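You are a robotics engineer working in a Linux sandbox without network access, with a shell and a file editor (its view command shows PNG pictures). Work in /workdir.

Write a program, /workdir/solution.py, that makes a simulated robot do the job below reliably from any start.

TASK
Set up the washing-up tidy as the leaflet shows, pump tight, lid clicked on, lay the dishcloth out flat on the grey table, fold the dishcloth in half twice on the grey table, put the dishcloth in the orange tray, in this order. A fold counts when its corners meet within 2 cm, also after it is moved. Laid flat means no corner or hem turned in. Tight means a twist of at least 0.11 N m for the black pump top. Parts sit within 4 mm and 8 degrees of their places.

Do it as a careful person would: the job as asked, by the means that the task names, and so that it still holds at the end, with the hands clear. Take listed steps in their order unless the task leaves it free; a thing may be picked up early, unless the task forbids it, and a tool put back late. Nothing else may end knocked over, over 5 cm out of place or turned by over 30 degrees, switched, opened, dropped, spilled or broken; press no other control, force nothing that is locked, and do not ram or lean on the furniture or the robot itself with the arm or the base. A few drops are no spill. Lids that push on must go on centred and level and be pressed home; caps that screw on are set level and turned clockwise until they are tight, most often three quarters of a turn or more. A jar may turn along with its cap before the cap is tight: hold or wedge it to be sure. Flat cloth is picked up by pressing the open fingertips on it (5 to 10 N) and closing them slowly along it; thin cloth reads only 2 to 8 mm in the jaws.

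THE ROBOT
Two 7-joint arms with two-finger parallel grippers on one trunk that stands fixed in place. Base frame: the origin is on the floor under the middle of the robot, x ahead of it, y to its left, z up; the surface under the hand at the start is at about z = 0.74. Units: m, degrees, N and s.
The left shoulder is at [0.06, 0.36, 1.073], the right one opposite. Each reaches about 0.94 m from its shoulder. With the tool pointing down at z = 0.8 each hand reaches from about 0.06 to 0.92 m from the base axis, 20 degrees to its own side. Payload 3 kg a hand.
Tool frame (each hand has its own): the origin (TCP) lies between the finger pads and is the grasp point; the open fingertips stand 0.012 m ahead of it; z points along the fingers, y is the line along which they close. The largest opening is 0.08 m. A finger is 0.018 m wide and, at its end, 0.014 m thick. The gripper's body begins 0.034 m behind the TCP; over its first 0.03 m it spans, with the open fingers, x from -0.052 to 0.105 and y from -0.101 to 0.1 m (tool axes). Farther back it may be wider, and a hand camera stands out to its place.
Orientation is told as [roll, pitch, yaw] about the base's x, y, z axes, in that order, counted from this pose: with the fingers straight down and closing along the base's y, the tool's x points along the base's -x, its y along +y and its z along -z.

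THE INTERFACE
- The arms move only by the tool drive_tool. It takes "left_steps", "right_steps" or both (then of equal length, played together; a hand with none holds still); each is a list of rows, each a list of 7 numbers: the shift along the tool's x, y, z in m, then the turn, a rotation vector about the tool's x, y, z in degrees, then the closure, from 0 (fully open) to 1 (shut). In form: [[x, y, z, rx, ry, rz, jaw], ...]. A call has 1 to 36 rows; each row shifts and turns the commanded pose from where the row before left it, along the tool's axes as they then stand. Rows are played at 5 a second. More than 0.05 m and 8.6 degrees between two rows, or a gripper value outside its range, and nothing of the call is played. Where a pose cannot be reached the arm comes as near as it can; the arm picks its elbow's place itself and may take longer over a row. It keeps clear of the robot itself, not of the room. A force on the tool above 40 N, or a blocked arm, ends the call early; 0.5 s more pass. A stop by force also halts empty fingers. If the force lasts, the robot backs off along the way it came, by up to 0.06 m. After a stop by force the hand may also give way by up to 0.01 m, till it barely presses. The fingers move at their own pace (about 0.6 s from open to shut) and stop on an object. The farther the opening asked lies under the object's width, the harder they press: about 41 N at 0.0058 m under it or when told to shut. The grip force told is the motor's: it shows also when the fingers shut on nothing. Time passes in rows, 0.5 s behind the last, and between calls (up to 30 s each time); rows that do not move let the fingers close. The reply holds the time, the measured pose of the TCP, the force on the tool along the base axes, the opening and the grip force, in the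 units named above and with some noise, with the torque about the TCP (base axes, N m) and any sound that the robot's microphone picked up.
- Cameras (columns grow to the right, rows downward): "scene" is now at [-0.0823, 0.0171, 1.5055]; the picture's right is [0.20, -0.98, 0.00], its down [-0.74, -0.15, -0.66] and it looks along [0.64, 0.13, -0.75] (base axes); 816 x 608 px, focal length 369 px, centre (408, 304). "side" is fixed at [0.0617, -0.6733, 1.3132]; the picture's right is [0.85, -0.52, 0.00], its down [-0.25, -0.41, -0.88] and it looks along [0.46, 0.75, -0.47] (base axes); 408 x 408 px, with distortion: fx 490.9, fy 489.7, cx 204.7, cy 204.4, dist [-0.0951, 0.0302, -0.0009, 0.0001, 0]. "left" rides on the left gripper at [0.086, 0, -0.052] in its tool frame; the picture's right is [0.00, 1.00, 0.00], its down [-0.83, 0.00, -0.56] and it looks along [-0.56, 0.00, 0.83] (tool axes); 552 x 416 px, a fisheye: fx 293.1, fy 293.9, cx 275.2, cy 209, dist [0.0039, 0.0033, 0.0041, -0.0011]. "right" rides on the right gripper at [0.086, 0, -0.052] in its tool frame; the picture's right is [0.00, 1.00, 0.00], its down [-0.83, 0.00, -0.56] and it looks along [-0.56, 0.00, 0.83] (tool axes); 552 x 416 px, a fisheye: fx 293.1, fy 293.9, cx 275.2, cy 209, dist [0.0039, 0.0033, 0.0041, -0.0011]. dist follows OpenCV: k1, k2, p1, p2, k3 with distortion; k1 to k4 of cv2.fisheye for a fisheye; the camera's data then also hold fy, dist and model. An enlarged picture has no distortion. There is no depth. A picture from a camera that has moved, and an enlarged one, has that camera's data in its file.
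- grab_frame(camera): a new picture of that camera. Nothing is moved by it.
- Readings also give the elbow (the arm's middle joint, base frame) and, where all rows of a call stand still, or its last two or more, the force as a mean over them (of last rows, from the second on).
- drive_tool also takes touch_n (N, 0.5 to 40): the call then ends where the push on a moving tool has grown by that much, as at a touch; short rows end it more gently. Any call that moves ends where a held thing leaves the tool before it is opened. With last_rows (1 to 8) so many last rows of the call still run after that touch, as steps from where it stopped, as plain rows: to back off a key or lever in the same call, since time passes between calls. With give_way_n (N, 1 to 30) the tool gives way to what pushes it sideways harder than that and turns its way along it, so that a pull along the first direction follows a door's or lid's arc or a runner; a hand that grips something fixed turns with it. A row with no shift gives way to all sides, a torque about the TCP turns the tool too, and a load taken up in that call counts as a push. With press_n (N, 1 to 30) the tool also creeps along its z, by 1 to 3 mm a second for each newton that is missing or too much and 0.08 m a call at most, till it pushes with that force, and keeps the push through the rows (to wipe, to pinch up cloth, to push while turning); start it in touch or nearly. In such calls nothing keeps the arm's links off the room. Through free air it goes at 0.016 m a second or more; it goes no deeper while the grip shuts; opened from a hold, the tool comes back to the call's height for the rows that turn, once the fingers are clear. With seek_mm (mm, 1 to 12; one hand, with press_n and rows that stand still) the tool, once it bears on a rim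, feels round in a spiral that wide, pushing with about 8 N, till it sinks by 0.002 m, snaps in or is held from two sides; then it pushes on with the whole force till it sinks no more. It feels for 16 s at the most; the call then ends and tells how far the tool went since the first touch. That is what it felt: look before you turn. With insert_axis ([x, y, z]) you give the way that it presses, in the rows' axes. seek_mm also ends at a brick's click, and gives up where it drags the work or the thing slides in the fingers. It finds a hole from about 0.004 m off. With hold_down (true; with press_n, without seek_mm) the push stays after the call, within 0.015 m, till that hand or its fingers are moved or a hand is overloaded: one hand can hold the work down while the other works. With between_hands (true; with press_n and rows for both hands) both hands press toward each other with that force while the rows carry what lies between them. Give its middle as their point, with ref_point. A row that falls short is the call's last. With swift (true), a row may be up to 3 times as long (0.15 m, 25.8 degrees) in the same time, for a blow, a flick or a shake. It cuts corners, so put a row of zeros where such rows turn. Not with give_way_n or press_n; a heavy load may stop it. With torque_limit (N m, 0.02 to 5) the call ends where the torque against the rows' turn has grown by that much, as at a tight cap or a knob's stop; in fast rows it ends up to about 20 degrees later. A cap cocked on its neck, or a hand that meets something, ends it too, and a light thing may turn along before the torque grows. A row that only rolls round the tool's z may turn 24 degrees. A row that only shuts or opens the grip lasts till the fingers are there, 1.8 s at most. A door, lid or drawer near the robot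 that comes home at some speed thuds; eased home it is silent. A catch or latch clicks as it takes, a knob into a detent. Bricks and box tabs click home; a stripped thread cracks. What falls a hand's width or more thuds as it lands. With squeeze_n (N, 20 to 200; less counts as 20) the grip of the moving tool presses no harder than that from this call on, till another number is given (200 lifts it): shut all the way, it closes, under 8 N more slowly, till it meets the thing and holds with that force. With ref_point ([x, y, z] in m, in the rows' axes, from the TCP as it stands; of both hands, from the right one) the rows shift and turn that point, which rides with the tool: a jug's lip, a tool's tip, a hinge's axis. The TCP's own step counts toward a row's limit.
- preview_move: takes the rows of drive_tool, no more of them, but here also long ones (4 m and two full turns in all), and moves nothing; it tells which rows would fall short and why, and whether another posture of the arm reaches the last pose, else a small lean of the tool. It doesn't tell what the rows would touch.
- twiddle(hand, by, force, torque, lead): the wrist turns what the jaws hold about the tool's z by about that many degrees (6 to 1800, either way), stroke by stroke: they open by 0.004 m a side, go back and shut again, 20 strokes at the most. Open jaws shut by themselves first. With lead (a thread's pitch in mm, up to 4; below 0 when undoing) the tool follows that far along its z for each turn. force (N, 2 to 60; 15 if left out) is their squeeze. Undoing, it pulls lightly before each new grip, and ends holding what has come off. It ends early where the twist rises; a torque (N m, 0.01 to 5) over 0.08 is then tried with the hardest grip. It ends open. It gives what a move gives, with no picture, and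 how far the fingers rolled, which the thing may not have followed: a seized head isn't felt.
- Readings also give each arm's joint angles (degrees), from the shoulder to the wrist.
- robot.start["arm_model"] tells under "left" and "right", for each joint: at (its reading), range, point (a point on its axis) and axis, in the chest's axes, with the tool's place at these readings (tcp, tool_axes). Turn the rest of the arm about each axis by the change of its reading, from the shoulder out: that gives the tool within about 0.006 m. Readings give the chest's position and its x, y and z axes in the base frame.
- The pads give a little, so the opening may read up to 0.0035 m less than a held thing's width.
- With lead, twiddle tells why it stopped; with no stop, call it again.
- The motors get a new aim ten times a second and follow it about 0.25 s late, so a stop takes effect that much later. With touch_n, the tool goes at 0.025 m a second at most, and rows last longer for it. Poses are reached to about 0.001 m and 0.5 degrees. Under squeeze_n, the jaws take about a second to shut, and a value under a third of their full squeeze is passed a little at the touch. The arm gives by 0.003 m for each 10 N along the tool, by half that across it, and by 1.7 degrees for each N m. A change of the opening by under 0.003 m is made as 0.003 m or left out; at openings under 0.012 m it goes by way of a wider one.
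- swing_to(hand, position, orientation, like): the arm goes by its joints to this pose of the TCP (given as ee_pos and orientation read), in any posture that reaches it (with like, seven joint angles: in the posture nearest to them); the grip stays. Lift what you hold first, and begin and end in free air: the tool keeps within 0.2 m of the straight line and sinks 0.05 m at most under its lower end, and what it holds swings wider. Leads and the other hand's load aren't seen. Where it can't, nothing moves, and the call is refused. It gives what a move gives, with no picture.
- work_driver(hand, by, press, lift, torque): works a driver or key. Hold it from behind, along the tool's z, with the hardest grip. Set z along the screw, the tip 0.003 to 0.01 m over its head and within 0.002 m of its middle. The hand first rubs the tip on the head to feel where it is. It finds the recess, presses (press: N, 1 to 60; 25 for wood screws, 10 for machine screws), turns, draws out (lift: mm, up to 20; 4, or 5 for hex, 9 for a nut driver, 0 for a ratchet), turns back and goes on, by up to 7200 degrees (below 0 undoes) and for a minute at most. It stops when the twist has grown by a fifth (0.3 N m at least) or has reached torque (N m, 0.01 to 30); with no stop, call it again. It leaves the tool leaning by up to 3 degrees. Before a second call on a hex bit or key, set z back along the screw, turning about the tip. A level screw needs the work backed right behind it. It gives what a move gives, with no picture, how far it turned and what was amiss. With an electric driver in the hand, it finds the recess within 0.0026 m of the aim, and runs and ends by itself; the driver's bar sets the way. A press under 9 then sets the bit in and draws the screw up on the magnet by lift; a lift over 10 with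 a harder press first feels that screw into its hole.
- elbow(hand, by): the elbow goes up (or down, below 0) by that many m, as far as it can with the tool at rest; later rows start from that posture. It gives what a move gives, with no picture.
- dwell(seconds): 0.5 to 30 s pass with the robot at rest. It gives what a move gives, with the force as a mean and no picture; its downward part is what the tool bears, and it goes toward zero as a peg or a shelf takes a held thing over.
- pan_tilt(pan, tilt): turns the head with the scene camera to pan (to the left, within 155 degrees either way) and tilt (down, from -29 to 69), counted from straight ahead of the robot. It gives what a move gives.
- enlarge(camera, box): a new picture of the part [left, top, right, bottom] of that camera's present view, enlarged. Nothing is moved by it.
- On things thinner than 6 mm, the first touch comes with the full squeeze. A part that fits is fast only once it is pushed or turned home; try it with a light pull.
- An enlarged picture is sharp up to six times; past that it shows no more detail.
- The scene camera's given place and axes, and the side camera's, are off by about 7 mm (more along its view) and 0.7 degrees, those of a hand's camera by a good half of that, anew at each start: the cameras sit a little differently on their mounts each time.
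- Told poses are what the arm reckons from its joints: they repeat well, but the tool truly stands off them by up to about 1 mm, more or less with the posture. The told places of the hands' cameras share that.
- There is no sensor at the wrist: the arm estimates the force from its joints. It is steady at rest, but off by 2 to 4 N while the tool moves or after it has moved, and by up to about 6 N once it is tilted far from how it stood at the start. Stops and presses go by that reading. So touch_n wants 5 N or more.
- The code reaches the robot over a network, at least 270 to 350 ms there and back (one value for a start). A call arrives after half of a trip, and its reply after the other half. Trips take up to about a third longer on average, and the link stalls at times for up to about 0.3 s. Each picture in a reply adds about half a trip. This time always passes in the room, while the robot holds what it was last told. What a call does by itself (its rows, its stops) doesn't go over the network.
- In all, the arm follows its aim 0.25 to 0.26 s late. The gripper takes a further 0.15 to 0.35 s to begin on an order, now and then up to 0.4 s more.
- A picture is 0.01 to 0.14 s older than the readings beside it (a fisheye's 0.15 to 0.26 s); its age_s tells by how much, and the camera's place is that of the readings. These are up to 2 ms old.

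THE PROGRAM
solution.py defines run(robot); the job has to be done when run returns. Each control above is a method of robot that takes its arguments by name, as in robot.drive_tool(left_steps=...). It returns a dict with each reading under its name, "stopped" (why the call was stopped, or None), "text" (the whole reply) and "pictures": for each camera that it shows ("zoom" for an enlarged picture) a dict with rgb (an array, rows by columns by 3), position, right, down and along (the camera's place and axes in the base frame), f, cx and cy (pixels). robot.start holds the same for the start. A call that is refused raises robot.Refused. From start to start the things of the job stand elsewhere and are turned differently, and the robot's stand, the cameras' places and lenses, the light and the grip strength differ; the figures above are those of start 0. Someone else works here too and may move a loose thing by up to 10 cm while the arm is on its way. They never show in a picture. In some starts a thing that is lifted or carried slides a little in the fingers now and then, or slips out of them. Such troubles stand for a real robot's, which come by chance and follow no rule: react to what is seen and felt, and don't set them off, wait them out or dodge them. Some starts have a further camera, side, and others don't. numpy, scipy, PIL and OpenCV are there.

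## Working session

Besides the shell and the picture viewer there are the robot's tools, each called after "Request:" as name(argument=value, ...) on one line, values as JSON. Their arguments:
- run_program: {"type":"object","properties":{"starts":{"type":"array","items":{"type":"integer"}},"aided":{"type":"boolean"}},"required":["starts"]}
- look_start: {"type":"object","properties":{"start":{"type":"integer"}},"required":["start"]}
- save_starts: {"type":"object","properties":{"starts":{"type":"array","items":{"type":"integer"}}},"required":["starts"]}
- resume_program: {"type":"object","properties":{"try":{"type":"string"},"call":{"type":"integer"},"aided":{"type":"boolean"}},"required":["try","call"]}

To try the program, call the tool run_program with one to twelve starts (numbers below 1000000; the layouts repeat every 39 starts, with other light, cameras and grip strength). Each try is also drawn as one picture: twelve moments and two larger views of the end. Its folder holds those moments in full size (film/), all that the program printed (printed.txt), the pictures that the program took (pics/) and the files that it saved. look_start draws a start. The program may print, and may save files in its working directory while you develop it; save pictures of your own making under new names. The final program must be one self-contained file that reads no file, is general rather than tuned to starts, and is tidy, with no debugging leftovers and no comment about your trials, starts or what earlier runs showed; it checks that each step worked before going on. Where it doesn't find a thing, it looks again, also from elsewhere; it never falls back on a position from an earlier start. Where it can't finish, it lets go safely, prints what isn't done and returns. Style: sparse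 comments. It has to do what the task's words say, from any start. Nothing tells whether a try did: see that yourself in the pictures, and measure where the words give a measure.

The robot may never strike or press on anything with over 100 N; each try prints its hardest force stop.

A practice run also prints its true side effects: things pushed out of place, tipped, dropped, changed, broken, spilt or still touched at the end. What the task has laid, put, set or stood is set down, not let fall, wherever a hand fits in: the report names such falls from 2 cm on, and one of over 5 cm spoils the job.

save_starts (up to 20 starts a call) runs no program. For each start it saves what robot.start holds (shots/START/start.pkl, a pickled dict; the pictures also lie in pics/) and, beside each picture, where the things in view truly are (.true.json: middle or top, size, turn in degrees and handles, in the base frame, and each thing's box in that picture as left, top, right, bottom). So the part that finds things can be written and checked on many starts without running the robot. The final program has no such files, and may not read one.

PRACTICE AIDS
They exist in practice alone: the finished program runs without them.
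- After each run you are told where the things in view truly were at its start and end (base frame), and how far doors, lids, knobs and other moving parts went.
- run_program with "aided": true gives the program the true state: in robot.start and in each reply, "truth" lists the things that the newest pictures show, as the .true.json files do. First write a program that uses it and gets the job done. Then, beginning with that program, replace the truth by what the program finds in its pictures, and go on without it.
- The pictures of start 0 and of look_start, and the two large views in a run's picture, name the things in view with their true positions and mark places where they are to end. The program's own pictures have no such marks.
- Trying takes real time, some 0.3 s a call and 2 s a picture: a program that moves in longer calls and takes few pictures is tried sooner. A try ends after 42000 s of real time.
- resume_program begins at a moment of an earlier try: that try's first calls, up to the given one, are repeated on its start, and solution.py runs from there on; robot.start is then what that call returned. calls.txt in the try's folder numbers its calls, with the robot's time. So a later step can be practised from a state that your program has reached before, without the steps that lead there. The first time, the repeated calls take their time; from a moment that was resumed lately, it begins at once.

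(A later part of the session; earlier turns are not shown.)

Request:
run_program(starts=[20,21,22,23,24,25,26,27,28,29])

```text
start 20: the program ran to its end; ended at 8 s after 4 calls; force stops 0; side effects: none; picture: runs/057_start20/film.png
truly, at the start (base frame, m): tidy base middle [0.587, 0.357, 0.751], turned -85.0 degrees; brown soap bottle middle [0.263, 0.397, 0.789], turned 178.0 degrees; brush dish middle [0.474, 0.437, 0.754], turned -3.0 degrees; steel tin middle [0.508, 0.202, 0.777], turned -167.0 degrees; round pot brush middle [0.315, 0.313, 0.772], turned -125.0 degrees; black pump top middle [0.374, 0.422, 0.754], turned -134.0 degrees; wooden tin lid middle [0.328, 0.211, 0.748], turned 25.0 degrees; dishcloth middle [0.409, 0.015, 0.758], its own corners [[0.39, 0.032, 0.741], [0.343, -0.019, 0.756], [0.375, -0.058, 0.747], [0.514, 0.056, 0.741]], 26% lying open; grey table top [0.548, 0.09, 0.74], turned -90.0 degrees; tray top [0.385, -0.181, 0.744], turned -70.0 degrees; pump block middle [0.406, 0.221, 0.768], turned -56.0 degrees; tidy leaflet middle [0.778, 0.241, 0.873], turned -86.0 degrees; orange tray middle [0.385, -0.181, 0.751], turned -70.0 degrees
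truly, at the end (base frame, m): tidy base middle [0.587, 0.357, 0.751], turned -85.0 degrees; brown soap bottle middle [0.263, 0.397, 0.789], turned 178.0 degrees; brush dish middle [0.474, 0.437, 0.754], turned -3.0 degrees; steel tin middle [0.508, 0.202, 0.777], turned -167.0 degrees; round pot brush middle [0.315, 0.313, 0.772], turned -125.0 degrees; black pump top middle [0.374, 0.422, 0.754], turned -134.0 degrees; wooden tin lid middle [0.328, 0.211, 0.748], turned 25.0 degrees; dishcloth middle [0.409, 0.015, 0.758], its own corners [[0.39, 0.032, 0.741], [0.343, -0.019, 0.756], [0.375, -0.058, 0.747], [0.514, 0.056, 0.741]], 26% lying open; grey table top [0.548, 0.09, 0.74], turned -90.0 degrees; tray top [0.385, -0.181, 0.744], turned -70.0 degrees; drip stand insert middle [0.674, -0.635, 0.937], turned -90.0 degrees; pump block middle [0.406, 0.221, 0.768], turned -56.0 degrees; drip stand middle [0.679, -0.635, 0.926], turned -90.0 degrees
Not done: setting up the tidy; laying out, folding and stowing the dishcloth (the front edge of the table is not in view).

start 21: the program ran to its end; ended at 1027 s after 477 calls; force stops 0; side effects: none; picture: runs/057_start21/film.png
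truly, at the start (base frame, m): tidy base middle [0.758, 0.453, 0.751], turned 123.0 degrees; brown soap bottle middle [0.765, 0.615, 0.789], turned -115.0 degrees; brush dish middle [0.474, 0.581, 0.754], turned -6.0 degrees; steel tin middle [0.478, 0.258, 0.777], turned -13.0 degrees; round pot brush middle [0.479, 0.504, 0.772], turned 11.0 degrees; black pump top middle [0.675, 0.303, 0.754], turned -130.0 degrees; wooden tin lid middle [0.58, 0.3, 0.748], turned 5.0 degrees; dishcloth middle [0.644, 0.089, 0.757], its own corners [[0.616, 0.104, 0.741], [0.602, 0.024, 0.758], [0.647, 0.003, 0.754], [0.744, 0.194, 0.741]], 28% lying open; grey table top [0.748, 0.19, 0.74], turned -90.0 degrees; tray top [0.683, -0.073, 0.744], turned -82.0 degrees; orange tray middle [0.683, -0.073, 0.751], turned -82.0 degrees; pump block middle [0.604, 0.46, 0.768], turned -59.0 degrees
truly, at the end (base frame, m): tidy base middle [0.758, 0.455, 0.751], turned 123.0 degrees; brown soap bottle middle [0.797, 0.396, 0.795], turned 27.0 degrees; brush dish middle [0.757, 0.455, 0.76], turned 14.0 degrees; steel tin middle [0.719, 0.513, 0.783], turned 47.0 degrees; round pot brush middle [0.758, 0.454, 0.782], turned 40.0 degrees; black pump top middle [0.804, 0.401, 0.827], turned 124.0 degrees; wooden tin lid middle [0.719, 0.513, 0.824], turned 55.0 degrees; dishcloth middle [0.675, -0.067, 0.748], its own corners [[0.586, -0.016, 0.751], [0.583, -0.015, 0.745], [0.586, -0.015, 0.749], [0.587, -0.013, 0.75]], 26% lying open; grey table top [0.748, 0.19, 0.74], turned -90.0 degrees; tray top [0.683, -0.074, 0.744], turned -82.0 degrees; pump block middle [0.604, 0.46, 0.768], turned -59.0 degrees
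The tidy is set up and the folded dishcloth is in the tray.

start 22: the program ran to its end; ended at 811 s after 400 calls; force stops 0; side effects: none; picture: runs/057_start22/film.png
truly, at the start (base frame, m): tidy base middle [0.773, 0.391, 0.751], turned -101.0 degrees; brown soap bottle middle [0.451, 0.438, 0.789], turned -102.0 degrees; brush dish middle [0.486, 0.111, 0.754], turned -33.0 degrees; steel tin middle [0.578, 0.233, 0.777], turned -47.0 degrees; round pot brush middle [0.474, 0.333, 0.772], turned 97.0 degrees; black pump top middle [0.458, 0.242, 0.754], turned 163.0 degrees; wooden tin lid middle [0.556, 0.457, 0.748], turned 40.0 degrees; dishcloth middle [0.651, 0.021, 0.757], its own corners [[0.62, 0.034, 0.741], [0.593, -0.041, 0.748], [0.64, -0.052, 0.741], [0.75, 0.127, 0.741]], 30% lying open; grey table top [0.748, 0.09, 0.74], turned -90.0 degrees; tray top [0.652, -0.168, 0.744], turned -82.0 degrees; pump block middle [0.631, 0.394, 0.768], turned -93.0 degrees; orange tray middle [0.652, -0.168, 0.751], turned -82.0 degrees
truly, at the end (base frame, m): tidy base middle [0.773, 0.391, 0.751], turned -101.0 degrees; brown soap bottle middle [0.786, 0.46, 0.795], turned 81.0 degrees; brush dish middle [0.486, 0.111, 0.754], turned -33.0 degrees; steel tin middle [0.578, 0.233, 0.777], turned -47.0 degrees; round pot brush middle [0.474, 0.333, 0.772], turned 97.0 degrees; black pump top middle [0.793, 0.455, 0.83], turned 56.0 degrees; wooden tin lid middle [0.556, 0.457, 0.748], turned 40.0 degrees; dishcloth middle [0.651, 0.021, 0.757], its own corners [[0.62, 0.034, 0.741], [0.593, -0.041, 0.748], [0.64, -0.052, 0.741], [0.75, 0.127, 0.741]], 30% lying open; grey table top [0.748, 0.09, 0.74], turned -90.0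 degrees; tray top [0.652, -0.168, 0.744], turned -82.0 degrees; pump block middle [0.631, 0.394, 0.768], turned -93.0 degrees
Not done: setting up the tidy; laying out, folding and stowing the dishcloth (the spout is in the way).

start 23: the program ran to its end; ended at 1314 s after 563 calls; force stops 0; side effects: none; picture: runs/057_start23/film.png
truly, at the start (base frame, m): tidy base middle [0.618, 0.443, 0.751], turned -180.0 degrees; brown soap bottle middle [0.409, 0.471, 0.789], turned -112.0 degrees; brush dish middle [0.37, 0.151, 0.754], turned -5.0 degrees; steel tin middle [0.593, 0.321, 0.777], turned -81.0 degrees; round pot brush middle [0.478, 0.317, 0.772], turned -78.0 degrees; black pump top middle [0.529, 0.208, 0.754], turned -7.0 degrees; wooden tin lid middle [0.357, 0.323, 0.748], turned 81.0 degrees; dishcloth middle [0.554, 0.01, 0.76], its own corners [[0.527, 0.014, 0.741], [0.484, -0.038, 0.741], [0.574, -0.073, 0.741], [0.629, 0.141, 0.741]], 28% lying open; grey table top [0.648, 0.09, 0.74], turned -90.0 degrees; tray top [0.533, -0.195, 0.744], turned -112.0 degrees; pump block middle [0.609, 0.234, 0.768], turned -73.0 degrees; orange tray middle [0.533, -0.195, 0.751], turned -112.0 degrees
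truly, at the end (base frame, m): tidy base middle [0.619, 0.443, 0.751], turned -180.0 degrees; brown soap bottle middle [0.689, 0.443, 0.795], turned -33.0 degrees; brush dish middle [0.619, 0.444, 0.76], turned -154.0 degrees; steel tin middle [0.548, 0.443, 0.783], turned -81.0 degrees; round pot brush middle [0.619, 0.443, 0.782], turned -28.0 degrees; black pump top middle [0.689, 0.451, 0.827], turned 179.0 degrees; wooden tin lid middle [0.548, 0.443, 0.823], turned 51.0 degrees; dishcloth middle [0.53, -0.186, 0.748], its own corners [[0.477, -0.099, 0.751], [0.482, -0.093, 0.745], [0.48, -0.094, 0.75], [0.481, -0.095, 0.751]], 27% lying open; grey table top [0.648, 0.09, 0.74], turned -90.0 degrees; tray top [0.533, -0.195, 0.744], turned -112.0 degrees; pump block middle [0.609, 0.234, 0.768], turned -73.0 degrees; drip stand insert middle [0.774, -0.635, 0.937], turned -90.0 degrees; drip stand middle [0.779, -0.635, 0.926], turned -90.0 degrees
The tidy is set up and the folded dishcloth is in the tray.

start 24: the program ran to its end; ended at 1127 s after 481 calls; force stops 1, the hardest at 40 N; side effects: none; picture: runs/057_start24/film.png
truly, at the start (base frame, m): tidy base middle [0.709, 0.355, 0.751], turned -91.0 degrees; brown soap bottle middle [0.568, 0.43, 0.789], turned 13.0 degrees; brush dish middle [0.464, 0.433, 0.754], turned -54.0 degrees; steel tin middle [0.619, 0.199, 0.777], turned -6.0 degrees; round pot brush middle [0.444, 0.236, 0.772], turned -106.0 degrees; black pump top middle [0.806, 0.28, 0.754], turned -2.0 degrees; wooden tin lid middle [0.519, 0.221, 0.748], turned 172.0 degrees; dishcloth middle [0.662, -0.011, 0.757], its own corners [[0.633, 0.013, 0.741], [0.604, -0.056, 0.747], [0.681,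 -0.1, 0.741], [0.747, 0.086, 0.741]], 30% lying open; grey table top [0.748, 0.09, 0.74], turned -90.0 degrees; tray top [0.722, -0.205, 0.744], turned -100.0 degrees; orange tray middle [0.722, -0.205, 0.751], turned -100.0 degrees; pump block middle [0.548, 0.32, 0.768], turned -84.0 degrees
truly, at the end (base frame, m): tidy base middle [0.705, 0.355, 0.751], turned -88.0 degrees; brown soap bottle middle [0.703, 0.426, 0.795], turned -110.0 degrees; brush dish middle [0.705, 0.354, 0.76], turned 136.0 degrees; steel tin middle [0.708, 0.284, 0.783], turned -6.0 degrees; round pot brush middle [0.705, 0.353, 0.782], turned -57.0 degrees; black pump top middle [0.694, 0.426, 0.827], turned -89.0 degrees; wooden tin lid middle [0.708, 0.284, 0.824], turned -148.0 degrees; dishcloth middle [0.715, -0.199, 0.748], its own corners [[0.647, -0.123, 0.752], [0.646, -0.121, 0.745], [0.643, -0.123, 0.748], [0.648, -0.119, 0.749]], 26% lying open; grey table top [0.748, 0.09, 0.74], turned -90.0 degrees; tray top [0.72, -0.206, 0.744], turned -100.0 degrees; pump block middle [0.548, 0.32, 0.768], turned -84.0 degrees
The tidy is set up and the folded dishcloth is in the tray.

start 25: the program ran to its end; ended at 1103 s after 458 calls; force stops 0; side effects: none; picture: runs/057_start25/film.png
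truly, at the start (base frame, m): tidy base middle [0.649, 0.354, 0.751], turned 99.0 degrees; brown soap bottle middle [0.426, 0.234, 0.789], turned 158.0 degrees; brush dish middle [0.521, 0.228, 0.754], turned 99.0 degrees; steel tin middle [0.449, 0.123, 0.777], turned 79.0 degrees; round pot brush middle [0.356, 0.429, 0.772], turned -117.0 degrees; black pump top middle [0.42, 0.499, 0.754], turned -136.0 degrees; wooden tin lid middle [0.374, 0.33, 0.748], turned -74.0 degrees; dishcloth middle [0.562, 0.003, 0.758], its own corners [[0.534, 0.005, 0.741], [0.507, -0.072, 0.747], [0.56, -0.085, 0.763], [0.661, 0.118, 0.741]], 30% lying open; grey table top [0.648, 0.09, 0.74], turned -90.0 degrees; tray top [0.486, -0.204, 0.744], turned -71.0 degrees; pump block middle [0.512, 0.372, 0.768], turned -82.0 degrees; orange tray middle [0.486, -0.204, 0.751], turned -71.0 degrees; tidy leaflet middle [0.878, 0.215, 0.873], turned -89.0 degrees
truly, at the end (base frame, m): tidy base middle [0.648, 0.354, 0.751], turned 98.0 degrees; brown soap bottle middle [0.659, 0.284, 0.795], turned 165.0 degrees; brush dish middle [0.649, 0.353, 0.76], turned -126.0 degrees; steel tin middle [0.637, 0.421, 0.783], turned 159.0 degrees; round pot brush middle [0.649, 0.351, 0.782], turned -78.0 degrees; black pump top middle [0.668, 0.286, 0.827], turned 98.0 degrees; wooden tin lid middle [0.637, 0.421, 0.823], turned -128.0 degrees; dishcloth middle [0.473, -0.198, 0.748], its own corners [[0.375, -0.165, 0.75], [0.375, -0.164, 0.745], [0.375, -0.163, 0.749], [0.375, -0.16, 0.75]], 26% lying open; grey table top [0.648, 0.09, 0.74], turned -90.0 degrees; tray top [0.484, -0.201, 0.744], turned -70.0 degrees; pump block middle [0.512, 0.372, 0.768], turned -82.0 degrees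; drip stand insert middle [0.774, -0.635, 0.937], turned -90.0 degrees; drip stand middle [0.779, -0.635, 0.926], turned -90.0 degrees
The tidy is set up and the folded dishcloth is in the tray.

start 26: the program ran to its end; ended at 2454 s after 1029 calls; force stops 1, the hardest at 48 N; side effects: none; picture: runs/057_start26/film.png
truly, at the start (base frame, m): tidy base middle [0.642, 0.317, 0.751], turned 71.0 degrees; brown soap bottle middle [0.508, 0.251, 0.789], turned 115.0 degrees; brush dish middle [0.411, 0.477, 0.754], turned 136.0 degrees; steel tin middle [0.533, 0.479, 0.777], turned -152.0 degrees; round pot brush middle [0.397, 0.251, 0.772], turned -51.0 degrees; black pump top middle [0.482, 0.353, 0.755], turned -68.0 degrees; wooden tin lid middle [0.336, 0.35, 0.748], turned 6.0 degrees; dishcloth middle [0.539, 0.061, 0.758], its own corners [[0.514, 0.068, 0.741], [0.521, -0.041, 0.741], [0.556, -0.035, 0.741], [0.599, 0.148, 0.741]], 26% lying open; grey table top [0.648, 0.09, 0.74], turned -90.0 degrees; tray top [0.616, -0.229, 0.744], turned -100.0 degrees; pump block middle [0.513, 0.341, 0.768], turned -80.0 degrees; orange tray middle [0.616, -0.229, 0.751], turned -100.0 degrees; tidy leaflet middle [0.873, 0.277, 0.873], turned -94.0 degrees
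truly, at the end (base frame, m): tidy base middle [0.641, 0.316, 0.751], turned 70.0 degrees; brown soap bottle middle [0.617, 0.25, 0.795], turned -79.0 degrees; brush dish middle [0.641, 0.314, 0.76], turned -55.0 degrees; steel tin middle [0.664, 0.381, 0.783], turned 179.0 degrees; round pot brush middle [0.642, 0.313, 0.782], turned -42.0 degrees; black pump top middle [0.625, 0.248, 0.827], turned 72.0 degrees; wooden tin lid middle [0.664, 0.381, 0.823], turned -64.0 degrees; dishcloth middle [0.618, -0.212, 0.749], its own corners [[0.534, -0.15, 0.756], [0.541, -0.142, 0.745], [0.542, -0.141, 0.746], [0.54, -0.146, 0.749]], 26% lying open; grey table top [0.648, 0.09, 0.74], turned -90.0 degrees; tray top [0.615, -0.228, 0.744], turned -100.0 degrees; pump block middle [0.513, 0.341, 0.768], turned -80.0 degrees; drip stand insert middle [0.774, -0.635, 0.937], turned -90.0 degrees; drip stand middle [0.779, -0.635, 0.926], turned -90.0 degrees
The tidy is set up and the folded dishcloth is in the tray.

start 27: the program ran to its end; ended at 976 s after 435 calls; force stops 0; side effects: none; picture: runs/057_start27/film.png
truly, at the start (base frame, m): tidy base middle [0.65, 0.339, 0.751], turned -60.0 degrees; brown soap bottle middle [0.594, 0.518, 0.789], turned 51.0 degrees; brush dish middle [0.48, 0.327, 0.754], turned 170.0 degrees; steel tin middle [0.427, 0.497, 0.777], turned -113.0 degrees; round pot brush middle [0.321, 0.369, 0.772], turned -22.0 degrees; black pump top middle [0.479, 0.232, 0.791], turned -73.0 degrees; wooden tin lid middle [0.401, 0.282, 0.748], turned -105.0 degrees; dishcloth middle [0.521, 0.042, 0.758], its own corners [[0.501, 0.063, 0.741], [0.47, -0.002, 0.747], [0.513, -0.036, 0.741], [0.605,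 0.14, 0.742]], 26% lying open; grey table top [0.648, 0.09, 0.74], turned -90.0 degrees; tray top [0.483, -0.201, 0.744], turned -65.0 degrees; pump block middle [0.488, 0.234, 0.768], turned -73.0 degrees; orange tray middle [0.483, -0.201, 0.751], turned -65.0 degrees
truly, at the end (base frame, m): tidy base middle [0.65, 0.341, 0.751], turned -60.0 degrees; brown soap bottle middle [0.617, 0.401, 0.795], turned -133.0 degrees; brush dish middle [0.651, 0.341, 0.76], turned 7.0 degrees; steel tin middle [0.684, 0.281, 0.783], turned 116.0 degrees; round pot brush middle [0.652, 0.342, 0.782], turned -122.0 degrees; black pump top middle [0.609, 0.398, 0.827], turned -69.0 degrees; wooden tin lid middle [0.684, 0.281, 0.823], turned -146.0 degrees; dishcloth middle [0.478, -0.201, 0.748], its own corners [[0.378, -0.18, 0.752], [0.377, -0.173, 0.745], [0.379, -0.175, 0.75], [0.376, -0.176, 0.752]], 27% lying open; grey table top [0.648, 0.09, 0.74], turned -90.0 degrees; tray top [0.485, -0.203, 0.744], turned -65.0 degrees; pump block middle [0.488, 0.234, 0.768], turned -73.0 degrees; drip stand insert middle [0.774, -0.635, 0.937], turned -90.0 degrees; drip stand middle [0.779, -0.635, 0.926], turned -90.0 degrees
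The tidy is set up and the folded dishcloth is in the tray.

start 28: the program ran to its end; ended at 1040 s after 459 calls; force stops 0; side effects: none; picture: runs/057_start28/film.png
truly, at the start (base frame, m): tidy base middle [0.709, 0.361, 0.751], turned -96.0 degrees; brown soap bottle middle [0.518, 0.52, 0.789], turned -30.0 degrees; brush dish middle [0.442, 0.406, 0.754], turned -81.0 degrees; steel tin middle [0.408, 0.255, 0.777], turned -73.0 degrees; round pot brush middle [0.432, 0.508, 0.772], turned -138.0 degrees; black pump top middle [0.591, 0.246, 0.754], turned 164.0 degrees; wooden tin lid middle [0.604, 0.502, 0.748], turned 166.0 degrees; dishcloth middle [0.619, 0.046, 0.76], its own corners [[0.601, 0.069, 0.741], [0.568, 0.009, 0.745], [0.625, -0.062, 0.762], [0.715, 0.13, 0.741]], 27% lying open; grey table top [0.698, 0.14, 0.74], turned -90.0 degrees; tray top [0.664, -0.13, 0.744], turned -89.0 degrees; pump block middle [0.58, 0.346, 0.768], turned -125.0 degrees; orange tray middle [0.664, -0.13, 0.751], turned -89.0 degrees
truly, at the end (base frame, m): tidy base middle [0.709, 0.365, 0.751], turned -96.0 degrees; brown soap bottle middle [0.718, 0.435, 0.795], turned 126.0 degrees; brush dish middle [0.71, 0.365, 0.76], turned 119.0 degrees; steel tin middle [0.702, 0.296, 0.783], turned -93.0 degrees; round pot brush middle [0.709, 0.366, 0.782], turned 113.0 degrees; black pump top middle [0.709, 0.435, 0.827], turned -94.0 degrees; wooden tin lid middle [0.702, 0.296, 0.823], turned 175.0 degrees; dishcloth middle [0.657, -0.124, 0.748], its own corners [[0.579, -0.06, 0.755], [0.575, -0.061, 0.745], [0.574, -0.064, 0.746], [0.58, -0.056, 0.754]], 27% lying open; grey table top [0.698, 0.14, 0.74], turned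 -90.0 degrees; tray top [0.665, -0.13, 0.744], turned -89.0 degrees; pump block middle [0.58, 0.346, 0.768], turned -125.0 degrees
The tidy is set up and the folded dishcloth is in the tray.

start 29: the program ran to its end; ended at 951 s after 417 calls; force stops 0; side effects: none; picture: runs/057_start29/film.png
truly, at the start (base frame, m): tidy base middle [0.787, 0.385, 0.751], turned -108.0 degrees; brown soap bottle middle [0.656, 0.465, 0.789], turned -84.0 degrees; brush dish middle [0.515, 0.274, 0.754], turned 10.0 degrees; steel tin middle [0.799, 0.199, 0.777], turned 69.0 degrees; round pot brush middle [0.624, 0.238, 0.772], turned 105.0 degrees; black pump top middle [0.565, 0.379, 0.754], turned 131.0 degrees; wooden tin lid middle [0.507, 0.482, 0.748], turned -101.0 degrees; dishcloth middle [0.696, 0.011, 0.758], its own corners [[0.664, 0.029, 0.742], [0.646, -0.021, 0.766], [0.671, -0.067, 0.741], [0.813, 0.102, 0.741]], 31% lying open; grey table top [0.798, 0.09, 0.74], turned -90.0 degrees; tray top [0.645, -0.201, 0.744], turned -74.0 degrees; orange tray middle [0.645, -0.201, 0.751], turned -74.0 degrees; pump block middle [0.675, 0.359, 0.768], turned -91.0 degrees
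truly, at the end (base frame, m): tidy base middle [0.787, 0.384, 0.751], turned -108.0 degrees; brown soap bottle middle [0.809, 0.449, 0.795], turned 165.0 degrees; brush dish middle [0.787, 0.383, 0.76], turned 70.0 degrees; steel tin middle [0.767, 0.317, 0.783], turned 59.0 degrees; round pot brush middle [0.787, 0.382, 0.782], turned 166.0 degrees; black pump top middle [0.801, 0.452, 0.827], turned -110.0 degrees; wooden tin lid middle [0.767, 0.317, 0.823], turned -151.0 degrees; dishcloth middle [0.634, -0.195, 0.748], its own corners [[0.541, -0.154, 0.752], [0.535, -0.165, 0.745], [0.535, -0.162, 0.751], [0.538, -0.153, 0.748]], 27% lying open; grey table top [0.798, 0.09, 0.74], turned -90.0 degrees; tray top [0.645, -0.2, 0.744], turned -75.0 degrees; pump block middle [0.675, 0.359, 0.768], turned -91.0 degrees
The tidy is set up and the folded dishcloth is in the tray.
```

```bash
cd /workdir; cat src/b_room.py src/c_view.py; cat runs/057_start20/calls.txt | cut -c1-200; ls runs/057_start20/pics
```

```text
# ---------------------------------------------------------------- the things

# Round parts as stacked cylinders (radius, from, to) on their own z axis; the pump's spout lies along its x.
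ROUND = {
    'bottle': [(0.025, 0, 0.076), (0.02, 0.076, 0.082), (0.013, 0.082, 0.0993)],
    'dish': [(0.028, 0, 0.028)],
    'brush': [(0.0235, 0, 0.03), (0.016, 0.03, 0.064)],
    'tin': [(0.022, 0, 0.075)],
    'lid': [(0.0225, 0, 0.017)],
    'pump': [(0.003, 0, 0.05), (0.017, 0.05, 0.066), (0.01, 0.066, 0.09)]}
BOXES = {'base': (0.216, 0.08, 0.022), 'block': (0.048, 0.048, 0.056), 'tray': (0.19, 0.24, 0.022)}
WELLS = {'bottle': (-0.07, 0.026), 'dish': (0.0, 0.029), 'tin': (0.07, 0.023)}
STACKED = {'pump': ('bottle', 0.04), 'brush': ('dish', 0.004), 'lid': ('tin', 0.069)}
# In the leaflet's order: the heights to grip each part at, its width there, and how much higher it stands on the rim of its seat.
Part = namedtuple('Part', 'grips width rim')
PARTS = {'bottle': Part((0.069, 0.074), 0.05, 0.016), 'pump': Part((0.062,), 0.034, 0.0095), 'dish': Part((0.029,), 0.056, 0.016),
         'brush': Part((0.052,), 0.032, 0.024), 'tin': Part((0.052, 0.062), 0.044, 0.016), 'lid': Part((0.0185,), 0.045, 0.006)}
WELL_FLOOR = 0.006
COLLAR = 0.058


def upright(pos, yaw=0.0):
    return Pose(np.array(pos, float), spin(yaw * UP))


def on(pose, local):
    return pose.pos + np.asarray(local, float) @ pose.axes.T


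def solids_of(name, pose):
    if name in BOXES:
        return [box(on(pose, UP * BOXES[name][2] / 2), BOXES[name], pose.axes)]
    solids = [cylinder(pose.pos, pose.axes[:, 2], *part) for part in ROUND[name]]
    if name == 'pump':
        solids.append(box(on(pose, (0.02, 0, 0.086)), (0.028, 0.008, 0.008), pose.axes))
    return solids


def spheres_of(name, pose):
    rims = [(r * np.cos(a), r * np.sin(a), z) for r, *ends in ROUND[name] for z in ends for a in np.arange(8) * np.pi / 4]
    return balls(on(pose, rims), 0.002)


class Room:
    """What is known of where things are. The table stands square to the robot, between a wall on the left and a counter."""

    def __init__(self):
        self.things, self.fitted, self.lifted = {}, [], set()
        self.front, self.wall = 0.24, 0.53
        self.cloth = np.zeros((0, 4))

    def solids(self, *without):
        solids = [half_space(TABLE * UP, UP), half_space(vec(0, self.wall, 0), vec(0, -1, 0)),
                  half_space(vec(self.front + 0.71, 0, 0), vec(-1, 0, 0)),
                  box(vec(self.front + 0.4, self.wall - 1.4, 0.5), (0.9, 1.0, 0.86)),
                  box(vec(-0.03, 0, TABLE / 2), (0.36, 1.1, TABLE)), cylinder(vec(-0.15, 0, 0), UP, 0.1, 0, 1.7)]
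        if 'base' not in self.things:
            return solids + [box(vec(0.7, 0.1, TABLE), (0.9, 1.2, 0.25)), box(vec(0.9, 0.3, TABLE), (0.4, 0.8, 0.56))]
        solids.append(box(vec(self.leaflet_foot() + 0.096, self.wall - 0.29, TABLE + 0.1325), (0.012, 0.58, 0.335), spin([0, 36, 0])))
        if len(self.cloth) and 'cloth' not in without:
            solids.append(cluster(self.cloth))
        return solids + [s for name, pose in self.things.items() if name not in without for s in solids_of(name, pose)]

    def leaflet_foot(self):
        """The leaflet leans back from a line behind the base."""
        return max(self.front + 0.45, on(self.things['base'], lattice([-0.108, 0.108], [-0.04, 0.04], [0]))[:, 0].max())

    def seat(self, name):
        if name in WELLS:
            return on(self.things['base'], (WELLS[name][0], 0, WELL_FLOOR))
        holder, height = STACKED[name]
        return self.things[holder].pos + height * UP

    def place(self, name, pose):
        """Notes where a thing is; what is fitted to the base goes along with it."""
        self.things[name] = pose
        for part in self.fitted * (name == 'base'):
            self.things[part] = Pose(self.seat(part), self.things[part].axes)
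# ---------------------------------------------------------------- pictures

LENS_AT = vec(0.086, 0, -0.052)
CLEAR_SIGHT = unit(vec(-0.375, 0, 0.927))  # middle of what a hand camera sees past the fingers


class View:
    """A picture and its camera; `mount` corrects the camera's place and turn in the frame `holder`."""

    def __init__(self, picture, holder=np.eye(3), mount=np.zeros(6)):
        self.rgb = np.asarray(picture['rgb'], np.float32)
        self.told = Pose(vec(picture['position']), Rotation.from_matrix(np.c_[picture['right'], picture['down'], picture['along']]).as_matrix())
        self.focal = vec(picture['f'], picture.get('fy', picture['f']))
        self.centre = vec(picture['cx'], picture['cy'])
        self.fisheye = np.r_[1, picture['dist']][::-1] if picture.get('model') == 'fisheye' else None
        self.holder = holder
        self.correct(mount)

    def correct(self, mount):
        self.pos = self.told.pos + self.holder @ mount[:3]
        self.axes = spin(self.holder @ mount[3:]) @ self.told.axes

    def project(self, points):
        d = (points - self.pos) @ self.axes
        if self.fisheye is None:
            return self.centre + self.focal * d[..., :2] / np.maximum(d[..., 2:], 1e-6)
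        off = np.maximum(norm(d[..., :2]), 1e-9)
        angle = np.arctan2(off, d[..., 2])
        return self.centre + self.focal * d[..., :2] * (angle * np.polyval(self.fisheye, angle ** 2) / off)[..., None]

    def rays(self, pixels):
        flat = (pixels - self.centre) / self.focal
        depth = np.ones(flat.shape[:-1])
        if self.fisheye is not None:
            angle = off = np.maximum(norm(flat), 1e-9)
            for _ in range(4):
                angle = off / np.polyval(self.fisheye, angle ** 2)
            depth = off / np.tan(angle)
        return unit(np.concatenate([flat, depth[..., None]], -1)) @ self.axes.T

    def on_plane(self, pixels, z):
        rays = self.rays(pixels)
        return self.pos + rays * ((z - self.pos[2]) / rays[..., 2])[..., None]

    def shows(self, points):
        pixels = self.project(points)
        return pixels.min() > 8 and (self.rgb.shape[1::-1] - pixels).min() > 8

    def sample(self, points, image=None):
        pixels = self.project(points).astype(np.float32)
        return cv2.remap(self.rgb if image is None else image, pixels[..., 0], pixels[..., 1], cv2.INTER_LINEAR)


def disc(radius):
    return cv2.getStructuringElement(cv2.MORPH_ELLIPSE, (2 * radius + 1,) * 2)


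def ground_grid(centre, half, step, yaw=0.0):
    """Points of a level square, rows running against its x and columns against its y."""
    line = -np.arange(-half, half + step / 2, step)
    return centre + line[:, None, None] * heading(yaw) + line[None, :, None] * heading(yaw + 90)


def viewpoints(target, distance, leans=(0, 10, 20), yaws=np.arange(-180, 180, 15.0)):
    options = []
    for lean in leans:
        for yaw in yaws:
            axes = tool_axes(yaw, 22 - lean)
            options.append((target - axes @ (distance * CLEAR_SIGHT + LENS_AT), axes, abs(lean - leans[0]) / 10, None))
    return options
1 2.3 s swing_to
2 4.6 s swing_to
3 4.9 s enlarge
4 7.6 s swing_to
000_left.json
000_left.png
000_right.json
000_right.png
000_scene.json
000_scene.png
000_side.json
000_side.png
003_zoom.json
003_zoom.png
```

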